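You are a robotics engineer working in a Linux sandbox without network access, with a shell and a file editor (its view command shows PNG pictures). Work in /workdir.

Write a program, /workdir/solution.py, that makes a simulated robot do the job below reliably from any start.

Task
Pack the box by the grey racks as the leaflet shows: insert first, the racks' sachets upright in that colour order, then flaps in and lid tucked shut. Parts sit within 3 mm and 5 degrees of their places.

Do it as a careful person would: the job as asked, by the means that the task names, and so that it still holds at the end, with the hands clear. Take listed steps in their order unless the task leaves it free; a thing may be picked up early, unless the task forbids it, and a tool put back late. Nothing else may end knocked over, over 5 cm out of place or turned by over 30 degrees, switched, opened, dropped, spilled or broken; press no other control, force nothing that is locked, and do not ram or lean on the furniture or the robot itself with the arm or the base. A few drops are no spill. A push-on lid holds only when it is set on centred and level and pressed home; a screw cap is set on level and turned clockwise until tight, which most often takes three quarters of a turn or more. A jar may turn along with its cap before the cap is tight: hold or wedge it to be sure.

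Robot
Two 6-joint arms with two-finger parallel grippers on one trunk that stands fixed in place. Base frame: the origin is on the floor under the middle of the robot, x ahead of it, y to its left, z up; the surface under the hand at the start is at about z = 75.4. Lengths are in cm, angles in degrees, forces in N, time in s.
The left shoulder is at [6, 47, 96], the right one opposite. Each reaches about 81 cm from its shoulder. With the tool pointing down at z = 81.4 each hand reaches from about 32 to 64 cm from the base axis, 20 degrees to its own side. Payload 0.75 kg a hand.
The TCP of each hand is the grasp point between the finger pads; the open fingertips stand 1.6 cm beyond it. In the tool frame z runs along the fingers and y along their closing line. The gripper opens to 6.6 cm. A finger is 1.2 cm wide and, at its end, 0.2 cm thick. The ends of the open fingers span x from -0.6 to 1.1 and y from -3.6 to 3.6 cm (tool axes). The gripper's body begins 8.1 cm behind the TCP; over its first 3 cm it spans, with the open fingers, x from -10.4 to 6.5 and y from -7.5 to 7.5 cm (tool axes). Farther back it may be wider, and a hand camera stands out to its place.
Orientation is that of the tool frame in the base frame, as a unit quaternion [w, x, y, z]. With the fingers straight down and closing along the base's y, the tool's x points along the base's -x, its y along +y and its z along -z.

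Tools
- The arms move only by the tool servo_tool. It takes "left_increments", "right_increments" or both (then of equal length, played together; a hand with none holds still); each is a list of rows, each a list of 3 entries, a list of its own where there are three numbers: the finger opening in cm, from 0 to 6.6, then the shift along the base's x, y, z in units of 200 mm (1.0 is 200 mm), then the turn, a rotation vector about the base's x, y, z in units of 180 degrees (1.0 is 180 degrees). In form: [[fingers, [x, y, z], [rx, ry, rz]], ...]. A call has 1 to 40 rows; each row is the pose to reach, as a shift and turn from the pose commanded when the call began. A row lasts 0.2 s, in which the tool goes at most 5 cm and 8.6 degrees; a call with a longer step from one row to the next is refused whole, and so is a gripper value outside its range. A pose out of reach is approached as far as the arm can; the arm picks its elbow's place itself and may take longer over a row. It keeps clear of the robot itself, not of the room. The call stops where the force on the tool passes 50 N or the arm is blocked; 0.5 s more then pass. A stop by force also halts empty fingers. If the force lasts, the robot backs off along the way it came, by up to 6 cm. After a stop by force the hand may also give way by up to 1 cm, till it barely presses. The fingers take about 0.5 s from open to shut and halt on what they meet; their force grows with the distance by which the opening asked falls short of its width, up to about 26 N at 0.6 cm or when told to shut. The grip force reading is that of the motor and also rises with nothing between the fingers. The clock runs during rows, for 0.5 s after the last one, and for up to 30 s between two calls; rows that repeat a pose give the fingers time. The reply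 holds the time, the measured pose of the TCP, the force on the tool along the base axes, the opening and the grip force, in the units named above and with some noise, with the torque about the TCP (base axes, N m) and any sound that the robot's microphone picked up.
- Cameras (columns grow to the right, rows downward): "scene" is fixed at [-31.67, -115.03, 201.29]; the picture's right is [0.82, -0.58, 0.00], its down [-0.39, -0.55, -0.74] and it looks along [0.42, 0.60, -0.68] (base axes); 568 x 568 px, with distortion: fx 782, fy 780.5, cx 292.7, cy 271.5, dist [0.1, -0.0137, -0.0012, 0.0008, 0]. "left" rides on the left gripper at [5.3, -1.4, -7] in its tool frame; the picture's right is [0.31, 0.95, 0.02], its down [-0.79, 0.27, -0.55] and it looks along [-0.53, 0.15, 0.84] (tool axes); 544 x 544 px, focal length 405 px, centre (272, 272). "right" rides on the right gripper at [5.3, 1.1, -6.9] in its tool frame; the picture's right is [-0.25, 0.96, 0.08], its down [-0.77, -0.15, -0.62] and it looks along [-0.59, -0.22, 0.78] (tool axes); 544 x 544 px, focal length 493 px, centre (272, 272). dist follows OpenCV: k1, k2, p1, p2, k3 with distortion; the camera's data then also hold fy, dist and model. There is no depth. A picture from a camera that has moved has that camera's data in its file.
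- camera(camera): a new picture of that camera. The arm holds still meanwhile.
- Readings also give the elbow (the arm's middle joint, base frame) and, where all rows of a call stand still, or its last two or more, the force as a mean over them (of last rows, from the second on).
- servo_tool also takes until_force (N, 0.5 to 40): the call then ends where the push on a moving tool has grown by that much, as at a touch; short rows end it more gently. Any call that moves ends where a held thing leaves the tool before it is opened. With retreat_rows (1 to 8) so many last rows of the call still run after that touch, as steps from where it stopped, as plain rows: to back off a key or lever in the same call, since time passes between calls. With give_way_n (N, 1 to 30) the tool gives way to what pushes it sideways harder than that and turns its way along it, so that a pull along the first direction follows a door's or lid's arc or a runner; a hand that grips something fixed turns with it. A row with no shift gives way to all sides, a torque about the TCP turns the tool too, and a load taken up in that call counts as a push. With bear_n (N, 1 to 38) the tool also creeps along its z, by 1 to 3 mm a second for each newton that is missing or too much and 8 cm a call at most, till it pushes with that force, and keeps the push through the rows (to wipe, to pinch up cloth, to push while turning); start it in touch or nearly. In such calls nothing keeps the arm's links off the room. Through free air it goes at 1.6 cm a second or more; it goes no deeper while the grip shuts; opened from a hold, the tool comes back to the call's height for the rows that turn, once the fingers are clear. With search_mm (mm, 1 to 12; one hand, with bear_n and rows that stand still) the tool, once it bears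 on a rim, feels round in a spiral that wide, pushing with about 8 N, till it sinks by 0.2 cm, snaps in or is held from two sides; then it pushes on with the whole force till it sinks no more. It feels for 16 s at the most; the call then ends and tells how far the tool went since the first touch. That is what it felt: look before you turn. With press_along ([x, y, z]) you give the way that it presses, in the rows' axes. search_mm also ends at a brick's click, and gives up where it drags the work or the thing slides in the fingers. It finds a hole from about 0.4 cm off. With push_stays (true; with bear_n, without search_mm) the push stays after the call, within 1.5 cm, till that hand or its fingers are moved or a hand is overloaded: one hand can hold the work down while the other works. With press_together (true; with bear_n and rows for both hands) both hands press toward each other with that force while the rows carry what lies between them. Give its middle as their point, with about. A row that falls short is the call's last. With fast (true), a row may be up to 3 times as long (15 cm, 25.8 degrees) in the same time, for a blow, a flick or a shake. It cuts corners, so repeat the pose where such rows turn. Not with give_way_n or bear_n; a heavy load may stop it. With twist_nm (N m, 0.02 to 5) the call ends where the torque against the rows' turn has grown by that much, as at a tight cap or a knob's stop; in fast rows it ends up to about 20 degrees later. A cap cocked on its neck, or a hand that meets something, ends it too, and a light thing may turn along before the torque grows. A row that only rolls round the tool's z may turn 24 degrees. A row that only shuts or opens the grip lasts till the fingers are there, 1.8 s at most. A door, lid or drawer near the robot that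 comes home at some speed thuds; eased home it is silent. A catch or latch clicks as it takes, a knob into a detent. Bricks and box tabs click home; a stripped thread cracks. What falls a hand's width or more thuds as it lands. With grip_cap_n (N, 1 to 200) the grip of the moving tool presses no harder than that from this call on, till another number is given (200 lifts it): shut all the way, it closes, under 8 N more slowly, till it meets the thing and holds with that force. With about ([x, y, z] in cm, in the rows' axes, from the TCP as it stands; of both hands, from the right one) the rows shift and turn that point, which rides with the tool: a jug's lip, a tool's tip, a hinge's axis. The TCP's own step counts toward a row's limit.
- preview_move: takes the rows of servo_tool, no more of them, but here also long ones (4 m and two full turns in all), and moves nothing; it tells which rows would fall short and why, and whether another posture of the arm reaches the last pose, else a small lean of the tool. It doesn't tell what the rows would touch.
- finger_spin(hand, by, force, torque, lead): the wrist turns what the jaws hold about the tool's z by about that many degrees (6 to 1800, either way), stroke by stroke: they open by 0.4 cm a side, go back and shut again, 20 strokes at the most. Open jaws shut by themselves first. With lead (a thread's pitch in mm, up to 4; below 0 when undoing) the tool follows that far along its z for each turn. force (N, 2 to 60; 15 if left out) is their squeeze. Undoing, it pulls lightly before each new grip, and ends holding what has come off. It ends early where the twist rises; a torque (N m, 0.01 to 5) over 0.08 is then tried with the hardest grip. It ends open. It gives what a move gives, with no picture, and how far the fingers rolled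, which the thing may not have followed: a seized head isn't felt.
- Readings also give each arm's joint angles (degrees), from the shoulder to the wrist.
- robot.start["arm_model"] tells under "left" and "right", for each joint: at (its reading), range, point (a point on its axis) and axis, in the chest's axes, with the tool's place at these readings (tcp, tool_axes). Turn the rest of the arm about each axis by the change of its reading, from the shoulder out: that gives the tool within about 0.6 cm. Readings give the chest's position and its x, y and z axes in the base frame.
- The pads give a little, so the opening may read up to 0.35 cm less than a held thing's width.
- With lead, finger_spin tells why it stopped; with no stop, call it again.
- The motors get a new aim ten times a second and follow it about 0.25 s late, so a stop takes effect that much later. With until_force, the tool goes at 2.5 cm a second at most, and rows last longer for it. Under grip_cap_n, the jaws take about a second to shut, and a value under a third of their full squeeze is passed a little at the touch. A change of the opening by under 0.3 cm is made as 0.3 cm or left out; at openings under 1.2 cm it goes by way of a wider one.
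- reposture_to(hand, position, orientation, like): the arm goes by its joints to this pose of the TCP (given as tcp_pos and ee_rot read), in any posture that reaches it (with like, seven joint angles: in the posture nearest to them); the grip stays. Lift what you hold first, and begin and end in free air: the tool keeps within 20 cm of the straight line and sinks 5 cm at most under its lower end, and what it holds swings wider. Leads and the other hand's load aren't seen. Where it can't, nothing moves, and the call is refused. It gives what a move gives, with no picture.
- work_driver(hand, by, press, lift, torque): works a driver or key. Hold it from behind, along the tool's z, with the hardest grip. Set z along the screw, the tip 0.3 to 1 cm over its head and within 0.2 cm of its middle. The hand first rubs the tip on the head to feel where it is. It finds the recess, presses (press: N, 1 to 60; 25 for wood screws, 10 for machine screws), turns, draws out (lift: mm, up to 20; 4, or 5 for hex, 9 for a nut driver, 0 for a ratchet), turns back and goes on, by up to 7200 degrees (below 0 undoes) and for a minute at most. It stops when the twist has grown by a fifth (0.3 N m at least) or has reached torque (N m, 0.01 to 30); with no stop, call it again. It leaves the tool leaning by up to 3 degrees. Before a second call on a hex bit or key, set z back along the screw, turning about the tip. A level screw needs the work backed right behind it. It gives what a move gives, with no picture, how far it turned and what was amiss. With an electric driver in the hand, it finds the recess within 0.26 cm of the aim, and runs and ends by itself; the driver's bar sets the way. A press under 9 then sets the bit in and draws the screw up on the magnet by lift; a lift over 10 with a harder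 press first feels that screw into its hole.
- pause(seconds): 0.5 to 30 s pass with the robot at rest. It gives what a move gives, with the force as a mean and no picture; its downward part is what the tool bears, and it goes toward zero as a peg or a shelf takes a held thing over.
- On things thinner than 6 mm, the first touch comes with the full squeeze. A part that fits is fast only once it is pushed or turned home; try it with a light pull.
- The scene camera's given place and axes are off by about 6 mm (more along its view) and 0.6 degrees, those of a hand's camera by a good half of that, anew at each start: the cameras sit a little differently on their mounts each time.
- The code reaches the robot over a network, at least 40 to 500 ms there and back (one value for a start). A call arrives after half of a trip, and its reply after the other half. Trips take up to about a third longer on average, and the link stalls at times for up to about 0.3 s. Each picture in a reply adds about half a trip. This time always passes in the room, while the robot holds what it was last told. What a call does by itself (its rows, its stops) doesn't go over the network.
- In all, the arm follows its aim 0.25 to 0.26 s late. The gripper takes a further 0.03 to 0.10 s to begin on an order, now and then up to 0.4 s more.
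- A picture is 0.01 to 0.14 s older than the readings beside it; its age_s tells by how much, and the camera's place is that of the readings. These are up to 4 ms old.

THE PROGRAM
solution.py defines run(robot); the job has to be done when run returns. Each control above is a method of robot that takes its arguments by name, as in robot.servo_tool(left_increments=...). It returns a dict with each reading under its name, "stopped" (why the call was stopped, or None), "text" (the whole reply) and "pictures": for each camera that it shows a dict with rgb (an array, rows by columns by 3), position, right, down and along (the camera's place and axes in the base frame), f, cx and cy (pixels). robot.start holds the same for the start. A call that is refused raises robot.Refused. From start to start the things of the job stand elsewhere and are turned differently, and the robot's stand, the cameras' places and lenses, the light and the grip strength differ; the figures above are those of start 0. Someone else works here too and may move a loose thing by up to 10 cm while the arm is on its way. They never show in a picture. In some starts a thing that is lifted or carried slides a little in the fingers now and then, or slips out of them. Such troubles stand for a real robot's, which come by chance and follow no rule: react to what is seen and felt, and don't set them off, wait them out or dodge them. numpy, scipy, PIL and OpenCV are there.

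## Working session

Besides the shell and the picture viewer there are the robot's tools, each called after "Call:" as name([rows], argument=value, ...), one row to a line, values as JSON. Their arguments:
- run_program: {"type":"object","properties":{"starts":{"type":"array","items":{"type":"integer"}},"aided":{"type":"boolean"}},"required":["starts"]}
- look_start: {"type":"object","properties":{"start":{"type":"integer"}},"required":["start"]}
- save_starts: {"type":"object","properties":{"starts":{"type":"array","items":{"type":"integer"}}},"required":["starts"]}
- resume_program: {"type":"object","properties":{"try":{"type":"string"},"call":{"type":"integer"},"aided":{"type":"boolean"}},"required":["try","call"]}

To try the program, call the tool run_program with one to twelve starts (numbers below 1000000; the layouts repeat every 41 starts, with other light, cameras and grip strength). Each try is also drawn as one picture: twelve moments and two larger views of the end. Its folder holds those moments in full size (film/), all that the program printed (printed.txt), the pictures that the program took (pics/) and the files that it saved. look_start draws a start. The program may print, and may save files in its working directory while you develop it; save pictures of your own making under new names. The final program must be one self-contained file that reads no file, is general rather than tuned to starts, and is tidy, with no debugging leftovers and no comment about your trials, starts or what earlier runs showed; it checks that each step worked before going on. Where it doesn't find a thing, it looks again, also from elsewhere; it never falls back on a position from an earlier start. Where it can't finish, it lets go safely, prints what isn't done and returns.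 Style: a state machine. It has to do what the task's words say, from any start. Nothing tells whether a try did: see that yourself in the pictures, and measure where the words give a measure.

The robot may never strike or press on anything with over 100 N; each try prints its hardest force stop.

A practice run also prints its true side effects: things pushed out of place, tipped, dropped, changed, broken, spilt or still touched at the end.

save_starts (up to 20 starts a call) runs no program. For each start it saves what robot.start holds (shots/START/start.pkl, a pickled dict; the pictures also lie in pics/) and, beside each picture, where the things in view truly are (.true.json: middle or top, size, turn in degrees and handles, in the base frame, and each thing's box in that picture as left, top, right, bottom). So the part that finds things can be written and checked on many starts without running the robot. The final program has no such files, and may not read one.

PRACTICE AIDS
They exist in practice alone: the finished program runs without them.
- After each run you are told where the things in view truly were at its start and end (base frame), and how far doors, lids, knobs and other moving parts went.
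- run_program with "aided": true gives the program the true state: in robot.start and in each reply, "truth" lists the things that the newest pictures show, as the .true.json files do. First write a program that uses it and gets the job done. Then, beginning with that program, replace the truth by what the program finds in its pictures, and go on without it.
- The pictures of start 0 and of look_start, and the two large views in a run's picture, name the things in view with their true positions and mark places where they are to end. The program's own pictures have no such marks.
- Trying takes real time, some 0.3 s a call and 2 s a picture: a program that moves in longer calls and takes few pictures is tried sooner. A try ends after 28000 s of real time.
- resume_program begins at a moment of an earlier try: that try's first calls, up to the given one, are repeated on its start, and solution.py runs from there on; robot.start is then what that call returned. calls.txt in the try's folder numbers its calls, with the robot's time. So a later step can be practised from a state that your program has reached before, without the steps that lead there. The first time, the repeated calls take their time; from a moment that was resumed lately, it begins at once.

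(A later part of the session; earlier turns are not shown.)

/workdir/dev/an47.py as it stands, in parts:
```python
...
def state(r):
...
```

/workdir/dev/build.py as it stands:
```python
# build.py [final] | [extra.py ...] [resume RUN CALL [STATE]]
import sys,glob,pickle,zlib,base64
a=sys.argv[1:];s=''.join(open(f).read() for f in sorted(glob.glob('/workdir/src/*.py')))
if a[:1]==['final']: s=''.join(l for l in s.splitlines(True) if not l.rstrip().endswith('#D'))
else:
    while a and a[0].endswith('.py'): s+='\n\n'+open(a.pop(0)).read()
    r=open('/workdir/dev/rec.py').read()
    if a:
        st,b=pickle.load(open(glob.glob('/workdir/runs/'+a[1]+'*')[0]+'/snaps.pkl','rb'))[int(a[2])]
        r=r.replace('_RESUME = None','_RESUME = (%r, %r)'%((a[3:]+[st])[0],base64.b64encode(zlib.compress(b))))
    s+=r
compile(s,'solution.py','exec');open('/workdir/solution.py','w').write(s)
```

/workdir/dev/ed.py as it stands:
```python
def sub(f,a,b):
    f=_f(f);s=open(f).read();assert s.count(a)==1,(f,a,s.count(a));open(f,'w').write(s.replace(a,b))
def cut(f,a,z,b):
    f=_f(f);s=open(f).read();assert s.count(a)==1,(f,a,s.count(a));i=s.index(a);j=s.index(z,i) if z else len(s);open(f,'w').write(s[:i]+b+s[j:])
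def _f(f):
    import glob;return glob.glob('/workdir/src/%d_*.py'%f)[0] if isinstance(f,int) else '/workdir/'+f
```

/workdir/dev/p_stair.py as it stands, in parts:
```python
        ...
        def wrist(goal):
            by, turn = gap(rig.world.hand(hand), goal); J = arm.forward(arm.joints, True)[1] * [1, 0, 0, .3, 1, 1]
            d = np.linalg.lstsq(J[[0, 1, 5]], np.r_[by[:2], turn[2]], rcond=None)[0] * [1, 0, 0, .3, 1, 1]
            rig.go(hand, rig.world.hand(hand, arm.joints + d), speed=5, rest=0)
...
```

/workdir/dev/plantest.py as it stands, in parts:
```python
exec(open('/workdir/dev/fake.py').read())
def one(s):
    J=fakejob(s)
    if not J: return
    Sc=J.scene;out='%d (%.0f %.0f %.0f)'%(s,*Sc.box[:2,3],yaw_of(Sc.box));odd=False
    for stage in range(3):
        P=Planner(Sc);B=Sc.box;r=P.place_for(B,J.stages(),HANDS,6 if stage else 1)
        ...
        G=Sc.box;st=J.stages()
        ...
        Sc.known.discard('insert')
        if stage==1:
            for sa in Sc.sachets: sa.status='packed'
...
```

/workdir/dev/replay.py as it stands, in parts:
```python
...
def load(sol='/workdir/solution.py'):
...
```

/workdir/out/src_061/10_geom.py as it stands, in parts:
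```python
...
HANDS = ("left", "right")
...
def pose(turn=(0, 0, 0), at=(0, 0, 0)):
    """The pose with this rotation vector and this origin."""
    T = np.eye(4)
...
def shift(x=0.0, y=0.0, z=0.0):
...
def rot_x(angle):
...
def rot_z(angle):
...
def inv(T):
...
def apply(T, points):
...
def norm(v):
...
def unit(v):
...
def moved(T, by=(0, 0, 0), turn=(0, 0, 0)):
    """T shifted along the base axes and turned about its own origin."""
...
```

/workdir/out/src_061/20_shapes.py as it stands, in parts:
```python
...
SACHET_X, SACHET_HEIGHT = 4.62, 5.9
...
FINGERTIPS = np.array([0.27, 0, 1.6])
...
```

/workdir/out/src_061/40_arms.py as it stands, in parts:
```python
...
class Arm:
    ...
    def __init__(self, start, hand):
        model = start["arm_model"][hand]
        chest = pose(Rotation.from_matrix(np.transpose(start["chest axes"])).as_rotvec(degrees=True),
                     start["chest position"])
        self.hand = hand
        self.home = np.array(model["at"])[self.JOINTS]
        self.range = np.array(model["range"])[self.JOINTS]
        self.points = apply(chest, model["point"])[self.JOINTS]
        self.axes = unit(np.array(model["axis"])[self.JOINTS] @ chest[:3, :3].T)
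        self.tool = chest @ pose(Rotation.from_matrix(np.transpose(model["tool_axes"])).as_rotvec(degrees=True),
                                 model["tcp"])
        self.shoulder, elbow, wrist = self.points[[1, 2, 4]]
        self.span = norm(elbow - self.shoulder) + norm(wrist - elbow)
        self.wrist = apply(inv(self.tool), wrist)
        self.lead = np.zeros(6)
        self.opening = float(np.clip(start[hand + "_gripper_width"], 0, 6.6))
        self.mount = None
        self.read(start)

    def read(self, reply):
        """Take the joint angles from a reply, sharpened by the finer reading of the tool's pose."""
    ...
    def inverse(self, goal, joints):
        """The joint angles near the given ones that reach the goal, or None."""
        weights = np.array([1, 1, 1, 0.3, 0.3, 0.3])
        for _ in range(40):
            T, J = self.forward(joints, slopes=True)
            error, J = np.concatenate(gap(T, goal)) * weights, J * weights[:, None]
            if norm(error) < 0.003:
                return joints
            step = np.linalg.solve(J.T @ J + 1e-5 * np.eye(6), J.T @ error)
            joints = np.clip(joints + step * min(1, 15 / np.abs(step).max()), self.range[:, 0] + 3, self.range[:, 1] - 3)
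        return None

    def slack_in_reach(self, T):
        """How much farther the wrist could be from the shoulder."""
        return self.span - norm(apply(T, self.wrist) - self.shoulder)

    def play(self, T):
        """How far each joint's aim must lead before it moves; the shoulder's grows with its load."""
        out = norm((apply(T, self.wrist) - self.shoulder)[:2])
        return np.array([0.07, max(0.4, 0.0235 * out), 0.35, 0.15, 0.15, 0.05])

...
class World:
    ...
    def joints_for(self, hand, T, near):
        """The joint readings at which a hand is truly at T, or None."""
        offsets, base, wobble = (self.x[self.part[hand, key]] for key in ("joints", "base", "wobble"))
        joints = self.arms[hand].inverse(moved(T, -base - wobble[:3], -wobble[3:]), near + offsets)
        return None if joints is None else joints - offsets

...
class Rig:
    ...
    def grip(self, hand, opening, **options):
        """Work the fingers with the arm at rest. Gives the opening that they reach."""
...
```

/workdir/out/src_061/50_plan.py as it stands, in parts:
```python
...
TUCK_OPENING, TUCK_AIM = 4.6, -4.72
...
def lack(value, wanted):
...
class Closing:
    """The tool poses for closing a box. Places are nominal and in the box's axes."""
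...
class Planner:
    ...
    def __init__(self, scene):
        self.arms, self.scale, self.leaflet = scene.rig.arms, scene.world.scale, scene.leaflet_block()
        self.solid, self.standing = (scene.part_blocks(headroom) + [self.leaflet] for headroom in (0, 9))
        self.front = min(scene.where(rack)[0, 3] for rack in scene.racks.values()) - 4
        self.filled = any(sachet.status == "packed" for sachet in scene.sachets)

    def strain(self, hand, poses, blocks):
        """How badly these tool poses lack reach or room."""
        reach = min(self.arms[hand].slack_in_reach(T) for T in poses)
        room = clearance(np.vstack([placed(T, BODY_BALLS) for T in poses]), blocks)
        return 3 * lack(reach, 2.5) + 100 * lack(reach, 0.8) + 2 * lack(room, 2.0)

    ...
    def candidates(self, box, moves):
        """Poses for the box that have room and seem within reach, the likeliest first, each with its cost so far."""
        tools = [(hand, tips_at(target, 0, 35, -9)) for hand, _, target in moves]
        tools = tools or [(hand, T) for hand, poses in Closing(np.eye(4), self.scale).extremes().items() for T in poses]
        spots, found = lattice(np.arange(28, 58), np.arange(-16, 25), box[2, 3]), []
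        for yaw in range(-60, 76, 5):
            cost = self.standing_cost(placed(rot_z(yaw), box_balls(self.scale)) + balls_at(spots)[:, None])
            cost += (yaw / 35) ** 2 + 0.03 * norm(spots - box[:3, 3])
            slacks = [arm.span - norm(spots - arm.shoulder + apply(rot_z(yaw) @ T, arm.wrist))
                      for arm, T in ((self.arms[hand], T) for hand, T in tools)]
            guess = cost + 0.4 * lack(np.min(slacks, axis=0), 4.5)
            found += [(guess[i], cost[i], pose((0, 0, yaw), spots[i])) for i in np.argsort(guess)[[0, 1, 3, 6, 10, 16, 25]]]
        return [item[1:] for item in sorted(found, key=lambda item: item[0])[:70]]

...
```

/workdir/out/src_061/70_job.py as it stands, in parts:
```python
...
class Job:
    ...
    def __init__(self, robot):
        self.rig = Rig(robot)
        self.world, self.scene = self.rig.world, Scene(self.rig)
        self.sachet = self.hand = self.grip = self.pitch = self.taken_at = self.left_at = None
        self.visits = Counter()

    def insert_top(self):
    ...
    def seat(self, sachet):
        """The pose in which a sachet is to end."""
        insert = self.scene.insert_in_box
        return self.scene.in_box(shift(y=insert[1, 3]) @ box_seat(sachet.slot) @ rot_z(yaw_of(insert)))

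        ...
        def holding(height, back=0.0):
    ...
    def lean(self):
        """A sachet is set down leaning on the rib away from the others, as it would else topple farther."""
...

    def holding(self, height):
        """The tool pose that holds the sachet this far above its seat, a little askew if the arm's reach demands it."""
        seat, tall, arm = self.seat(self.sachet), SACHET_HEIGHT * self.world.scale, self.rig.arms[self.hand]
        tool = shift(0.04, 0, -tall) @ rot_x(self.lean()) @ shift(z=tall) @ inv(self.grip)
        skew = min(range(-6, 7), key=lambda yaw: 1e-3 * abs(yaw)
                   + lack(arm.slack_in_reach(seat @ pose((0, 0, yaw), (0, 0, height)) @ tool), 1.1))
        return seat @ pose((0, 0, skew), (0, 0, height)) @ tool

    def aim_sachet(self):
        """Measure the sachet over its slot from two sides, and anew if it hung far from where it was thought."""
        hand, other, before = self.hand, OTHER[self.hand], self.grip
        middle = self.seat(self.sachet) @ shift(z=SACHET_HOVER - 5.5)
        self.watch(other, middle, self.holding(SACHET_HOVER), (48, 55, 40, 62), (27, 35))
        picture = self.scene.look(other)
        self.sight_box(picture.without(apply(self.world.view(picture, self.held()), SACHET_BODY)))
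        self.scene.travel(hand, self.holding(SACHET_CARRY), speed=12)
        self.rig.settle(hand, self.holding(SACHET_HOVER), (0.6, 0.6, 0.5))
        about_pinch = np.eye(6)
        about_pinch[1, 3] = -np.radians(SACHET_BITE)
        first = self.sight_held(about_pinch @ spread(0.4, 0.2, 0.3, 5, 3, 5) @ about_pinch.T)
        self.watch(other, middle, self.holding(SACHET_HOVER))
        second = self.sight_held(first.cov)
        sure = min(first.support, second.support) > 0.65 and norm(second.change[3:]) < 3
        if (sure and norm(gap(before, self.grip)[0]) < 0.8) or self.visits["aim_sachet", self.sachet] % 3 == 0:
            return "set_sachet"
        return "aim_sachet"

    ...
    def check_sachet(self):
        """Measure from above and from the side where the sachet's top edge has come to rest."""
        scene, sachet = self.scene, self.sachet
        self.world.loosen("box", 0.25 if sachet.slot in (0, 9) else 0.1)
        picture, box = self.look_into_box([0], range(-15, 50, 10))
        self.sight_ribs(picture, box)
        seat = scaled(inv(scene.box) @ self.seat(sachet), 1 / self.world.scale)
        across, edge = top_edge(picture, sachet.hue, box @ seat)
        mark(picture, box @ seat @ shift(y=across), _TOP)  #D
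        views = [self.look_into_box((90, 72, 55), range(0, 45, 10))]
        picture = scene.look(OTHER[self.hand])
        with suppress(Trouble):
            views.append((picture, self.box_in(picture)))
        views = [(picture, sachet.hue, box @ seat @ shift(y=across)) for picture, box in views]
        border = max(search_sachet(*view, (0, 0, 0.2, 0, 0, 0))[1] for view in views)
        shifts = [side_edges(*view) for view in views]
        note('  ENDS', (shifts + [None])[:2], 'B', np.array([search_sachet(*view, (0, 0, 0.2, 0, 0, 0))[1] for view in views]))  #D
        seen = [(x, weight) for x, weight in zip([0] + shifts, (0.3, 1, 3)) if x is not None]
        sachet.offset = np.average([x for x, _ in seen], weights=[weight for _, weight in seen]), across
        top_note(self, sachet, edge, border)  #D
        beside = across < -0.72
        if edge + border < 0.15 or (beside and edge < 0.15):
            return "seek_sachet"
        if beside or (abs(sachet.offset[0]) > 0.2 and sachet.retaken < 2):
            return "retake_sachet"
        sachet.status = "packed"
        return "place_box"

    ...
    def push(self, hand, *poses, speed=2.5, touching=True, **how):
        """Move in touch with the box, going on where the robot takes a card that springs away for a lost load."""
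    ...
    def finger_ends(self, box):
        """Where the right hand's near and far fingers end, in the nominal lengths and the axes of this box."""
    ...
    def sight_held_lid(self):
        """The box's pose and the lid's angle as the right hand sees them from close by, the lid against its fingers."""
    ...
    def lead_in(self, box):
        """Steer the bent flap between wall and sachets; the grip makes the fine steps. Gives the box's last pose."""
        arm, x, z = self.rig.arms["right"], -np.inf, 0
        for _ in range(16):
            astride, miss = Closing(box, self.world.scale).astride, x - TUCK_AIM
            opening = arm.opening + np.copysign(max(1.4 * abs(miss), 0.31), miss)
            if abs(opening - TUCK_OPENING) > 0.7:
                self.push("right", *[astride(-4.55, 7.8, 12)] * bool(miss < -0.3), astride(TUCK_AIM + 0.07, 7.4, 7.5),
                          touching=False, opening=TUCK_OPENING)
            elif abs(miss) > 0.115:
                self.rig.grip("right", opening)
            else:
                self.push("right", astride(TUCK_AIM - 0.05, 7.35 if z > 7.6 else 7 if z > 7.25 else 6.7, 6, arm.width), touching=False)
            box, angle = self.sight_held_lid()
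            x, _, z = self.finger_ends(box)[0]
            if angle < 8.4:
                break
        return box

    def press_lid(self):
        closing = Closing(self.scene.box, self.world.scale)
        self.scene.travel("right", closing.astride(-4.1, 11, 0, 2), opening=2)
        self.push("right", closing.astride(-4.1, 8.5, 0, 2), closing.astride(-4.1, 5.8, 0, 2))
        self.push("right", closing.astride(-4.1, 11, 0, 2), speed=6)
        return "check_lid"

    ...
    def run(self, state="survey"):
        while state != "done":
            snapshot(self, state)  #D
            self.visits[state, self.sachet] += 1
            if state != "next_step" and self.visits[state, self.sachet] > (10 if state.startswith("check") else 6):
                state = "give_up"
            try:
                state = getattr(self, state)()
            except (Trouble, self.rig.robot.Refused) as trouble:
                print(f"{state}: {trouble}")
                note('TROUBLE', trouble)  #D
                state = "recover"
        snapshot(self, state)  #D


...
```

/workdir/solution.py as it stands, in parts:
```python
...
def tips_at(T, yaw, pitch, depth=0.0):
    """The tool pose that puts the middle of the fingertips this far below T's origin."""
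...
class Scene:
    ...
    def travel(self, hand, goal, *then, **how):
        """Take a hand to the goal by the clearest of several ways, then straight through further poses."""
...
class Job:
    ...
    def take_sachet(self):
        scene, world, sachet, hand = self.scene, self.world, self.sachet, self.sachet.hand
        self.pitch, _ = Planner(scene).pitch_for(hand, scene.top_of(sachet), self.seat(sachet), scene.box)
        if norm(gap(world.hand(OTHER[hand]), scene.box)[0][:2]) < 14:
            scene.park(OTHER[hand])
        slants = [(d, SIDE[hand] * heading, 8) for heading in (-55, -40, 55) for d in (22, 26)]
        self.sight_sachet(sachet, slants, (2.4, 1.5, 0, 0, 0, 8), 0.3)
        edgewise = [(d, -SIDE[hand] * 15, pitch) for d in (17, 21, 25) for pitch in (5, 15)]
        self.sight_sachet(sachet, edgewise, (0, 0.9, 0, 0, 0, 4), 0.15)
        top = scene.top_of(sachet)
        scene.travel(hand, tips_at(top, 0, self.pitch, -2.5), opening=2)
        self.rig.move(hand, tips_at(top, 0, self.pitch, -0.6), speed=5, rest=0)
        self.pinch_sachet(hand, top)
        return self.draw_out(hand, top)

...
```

```bash
cd /workdir; cat > /tmp/e2.py <<'EOF'
exec(open('/workdir/dev/ed.py').read())
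sub(40,"""        self.span = norm(elbow - self.shoulder) + norm(wrist - elbow)
""","""        upper, outward = elbow - self.shoulder, unit((wrist - self.shoulder) * (1, 1, 0))
        self.upper, self.fore = norm(upper), norm(wrist - elbow)
        self.least_rise = np.arctan2(upper[2], upper @ outward) - np.radians(self.range[1, 1] - self.home[1])
""")
sub(40,'self.range = np.array(model["range"])[self.JOINTS]','self.range = np.array(model["range"])[self.JOINTS] + (2.5, -2.5)')
sub(40,"self.range[:, 0] + 3, self.range[:, 1] - 3)","*self.range.T)")
cut(40,"    def slack_in_reach(","    def play(",'''    def slack(self, wrist):
        """How much farther out the wrist could be, the upper arm pointing at it as nearly as the shoulder allows."""
        out, up = norm((wrist - self.shoulder)[..., :2]), wrist[..., 2] - self.shoulder[2]
        rise = np.maximum(np.arctan2(up, out), self.least_rise)
        return self.fore - np.hypot(out - self.upper * np.cos(rise), up - self.upper * np.sin(rise))

    def slack_in_reach(self, T):
        return self.slack(apply(T, self.wrist))

    def within_reach(self, T, pivot, slack):
        """The tool pose T, leant about the pivot by up to 20 degrees if the arm's reach demands it."""
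        axis = unit(np.cross(apply(T, self.wrist) - pivot, self.shoulder - pivot))
        for _ in range(100):
            if self.slack_in_reach(T) > slack:
                break
            T = pose(0.2 * axis, pivot) @ shift(*-pivot) @ T
        return T

''')
sub(40,"""        joints = self.arms[hand].inverse(moved(T, -base - wobble[:3], -wobble[3:]), near + offsets)
""","""        arm, T = self.arms[hand], moved(T, -base - wobble[:3], -wobble[3:])
        joints = arm.inverse(arm.within_reach(T, apply(T, FINGERTIPS), 0.15), near + offsets)
""")
sub(50,"""            slacks = [arm.span - norm(spots - arm.shoulder + apply(rot_z(yaw) @ T, arm.wrist))
                      for arm, T in ((self.arms[hand], T) for hand, T in tools)]
""","""            slacks = [self.arms[hand].slack(spots + apply(rot_z(yaw) @ T, self.arms[hand].wrist)) for hand, T in tools]
""")
sub(50,"3 * lack(reach, 2.5) + 100 * lack(reach, 0.8)","3 * lack(reach, 2.3) + 100 * lack(reach, 0.5)")
sub(50,"for rack in scene.racks.values()) - 4","for rack in scene.racks.values()) - 2.5")
cut(70,"    def holding(self, height):\n        \"\"\"The tool pose that holds the sachet","    def aim_sachet(",'''    def holding(self, height):
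        """The tool pose that holds the sachet this far above its seat."""
        tall = SACHET_HEIGHT * self.world.scale
        foot = self.seat(self.sachet) @ shift(self.trim[self.hand], 0, height - tall) @ rot_x(self.lean())
        return self.rig.arms[self.hand].within_reach(foot @ shift(z=tall) @ inv(self.grip), foot[:3, 3], 0.45)

''')
sub(70,"        self.visits = Counter()\n","""        self.trim = dict.fromkeys(HANDS, 0.05)    # each hand's aim along the slots, learnt from where its sachets land
        self.visits = Counter()
""")
sub(70,'''        """The pose in which a sachet is to end."""''','''        """The pose in which a sachet is to end: a hair toward the back, out of the tuck flap's way."""''')
sub(70,"shift(y=insert[1, 3]) @ box_seat","shift(0.015 + 0.4 * insert[0, 3], insert[1, 3]) @ box_seat")
sub(70,"""        if beside or (abs(sachet.offset[0]) > 0.2 and sachet.retaken < 2):
            return "retake_sachet"
""","""        if not beside and sachet.retaken < self.visits["release_sachet", sachet]:
            self.trim[self.hand] -= 0.35 * np.clip(sachet.offset[0], -0.25, 0.25)
        if beside or (abs(sachet.offset[0]) > 0.16 + 0.03 * sachet.retaken and sachet.retaken < 3):
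            return "retake_sachet"
""".replace(' and sachet.retaken < self.visits["release_sachet", sachet]',''))
sub(70,'(10 if state.startswith("check") else 6)','(12 if state.startswith(("check", "aim")) else 6)')
cut(70,'        arm, x, z = self.rig.arms["right"], -np.inf, 0',"    def press_lid(",'''        arm, x, z, angle, aim = self.rig.arms["right"], -np.inf, 0, 90, TUCK_AIM
        for _ in range(22):
            astride, miss, lowered_from = Closing(box, self.world.scale).astride, x - aim, 90
            opening = arm.opening + np.copysign(max(1.4 * abs(miss), 0.31), miss)
            if z > 7.85 and miss > -0.3:
                self.push("right", astride(min(x, aim + 0.4), 7.45, 6, arm.width), touching=False)
            elif abs(opening - TUCK_OPENING) > 0.75:
                self.push("right", *[astride(aim + 0.1, 7.7, 12)] * bool(miss < -0.3), astride(aim, 7.4, 7),
                          touching=False, opening=TUCK_OPENING)
            elif abs(miss) > 0.115:
                self.rig.grip("right", opening)
            else:
                lowered_from, lower = angle, 7.35 if z > 7.6 else 7 if z > 7.25 else 6.7
                self.push("right", astride(aim - 0.05, lower, 6, arm.width), touching=False)
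            box, angle = self.sight_held_lid()
            x, _, z = self.finger_ends(box)[0]
            if angle < 8.4:
                break
            if lowered_from - 0.5 < angle < 11.5:    # the flap's edge stands on the rim
                aim = min(aim + 0.06, TUCK_AIM + 0.15)
        return box

''')
EOF
python3 /tmp/e2.py && python3 dev/build.py && python3 dev/lint.py; grep -n "\.span\|\.range" src/*.py dev/fake.py; timeout 570 python3 dev/plantest.py
```

```text
[(2043, 134)] 2139
src/40_arms.py:19:        self.range = np.array(model["range"])[self.JOINTS] + (2.5, -2.5)
src/40_arms.py:27:        self.least_rise = np.arctan2(upper[2], upper @ outward) - np.radians(self.range[1, 1] - self.home[1])
src/40_arms.py:68:            joints = np.clip(joints + step * min(1, 15 / np.abs(step).max()), *self.range.T)
4 (51 3 24) l>(49 4 15) room1.7 way2.8 sl0 I0.1 l>(45 3 10) room1.8 way2.9 sl0 S4.5 l>(49 1 15) room2.1 way2.1 sl0 C0.0
10 (47 -2 -14) r>(40 -3 -5) room1.6 way1.5 sl0 I0.1 S2.7 C0.1
12 (50 10 -7) l>(45 11 35) room1.2 way1.0 sl0 I0.2 S4.6 l>(45 12 -5) room3.7 way1.3 sl0 C0.0
13 (54 7 -28) l>(45 8 10) room1.5 way-1.4 sl0 I0.1 l>(44 8 25) room1.0 way2.5 sl0 S3.5 C1.5
15 (49 -7 -22) r>(44 -9 -30) room1.9 way1.8 sl0 I0.8 S2.8 r>(45 -8 20) room2.6 way1.6 sl0 C0.0
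16 (54 8 -7) l>(43 5 15) room1.6 way1.4 sl0 I0.1 S2.9 C0.0
18 (47 1 74) l>(44 0 -0) room3.6 way3.0 sl1 I0.1 S2.2 C0.0
33 (50 11 12) l>(42 7 20) room3.1 way3.2 sl0 I0.1 S2.8 C0.0
36 (52 -1 10) r>(44 0 -0) room1.7 way3.1 sl0 I0.1 S3.6 C0.2
39 (44 11 -2) l>(40 10 30) room1.2 way0.1 sl0 I0.1 S2.8 l>(40 13 15) room1.7 way1.7 sl0 C0.0
```

```bash
cd /workdir; cat > dev/bump.py <<'EOF'
import sys,glob,pickle,re,numpy as np
for d in sorted(sum([glob.glob('/workdir/runs/'+a+'*') for a in sys.argv[1:]],[])):
    L=pickle.load(open(d+'/log.pkl','rb'));N=open(d+'/notes.txt').read();S=[(int(c),s) for c,s in re.findall(r'\[(\d+) \d+s\] == (.*)',N)];last={};out=[]
    for i,(n,k,r) in enumerate(L):
        st=[s for c,s in S if c<i][-1:] or ['']
        if st[0].startswith('lower_lid'): break
        for t in r.get('truth') or []:
            nm=t['name']
            if not nm.startswith('variety box'): continue
            v=np.array([t['now']/3]) if 'now' in t else np.r_[np.array(t['centre'])/.45,t['yaw']/3.5,t['tilt']/1.5]
            if nm in last and np.abs(v-last[nm]).max()>1 and not st[0].startswith('place_box') and not(st[0].startswith('fold') and 'flap' in nm and v[0]<40):
                out.append('%d %s %s %s'%(i,st[0].replace('_sachet',''),nm[12:17] or 'box',t['now'] if 'now' in t else np.round((v-last[nm])*[.45,.45,.45,3.5,1.5],1)[[0,1,3,4]].tolist()))
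            last[nm]=v
    print(d[-3:],'; '.join(out))
EOF
python3 dev/bump.py 061
```

```text
217 250 take 5 right box [-0.1, 0.9, 0.0, 0.0]; 250 take 5 right right 150.0; 251 take 5 right box [-0.1, 0.5, 0.0, 0.0]; 252 take 5 right right 143.0; 253 take 5 right right 126.6
218 449 set 9 right right 122.1; 451 release 9 right right 130.7; 468 fold_flaps box [0.1, 0.5, 0.0, 0.0]
219 395 fold_flaps box [0.3, 0.5, -1.0, 0.0]
220 119 set 0 left left  125.4; 122 release 0 left box [0.0, 0.5, -1.0, 0.0]; 428 fold_flaps box [0.1, 0.5, 0.0, 0.0]
221 
222 66 set_insert box [0.2, -0.6, -2.0, 0.0]; 76 set_insert box [0.3, 0.5, 1.0, 0.0]
223 415 fold_flaps box [0.3, 0.5, 0.0, 0.0]
224 
225 73 take_insert lid 124.9
226 
227 109 release 0 left left  123.3
228 
```

```bash
cd /workdir; python3 - <<'EOF'
exec(open('/workdir/dev/ed.py').read())
sub(70,"scene.travel(hand, tips_at(top, 0, self.pitch, -2.5), opening=2)","scene.travel(hand, tips_at(top, 0, self.pitch, -2.5), opening=1.7)")
EOF
python3 dev/build.py; cp solution.py out/sol_062.py
```

```text
(no output)
```

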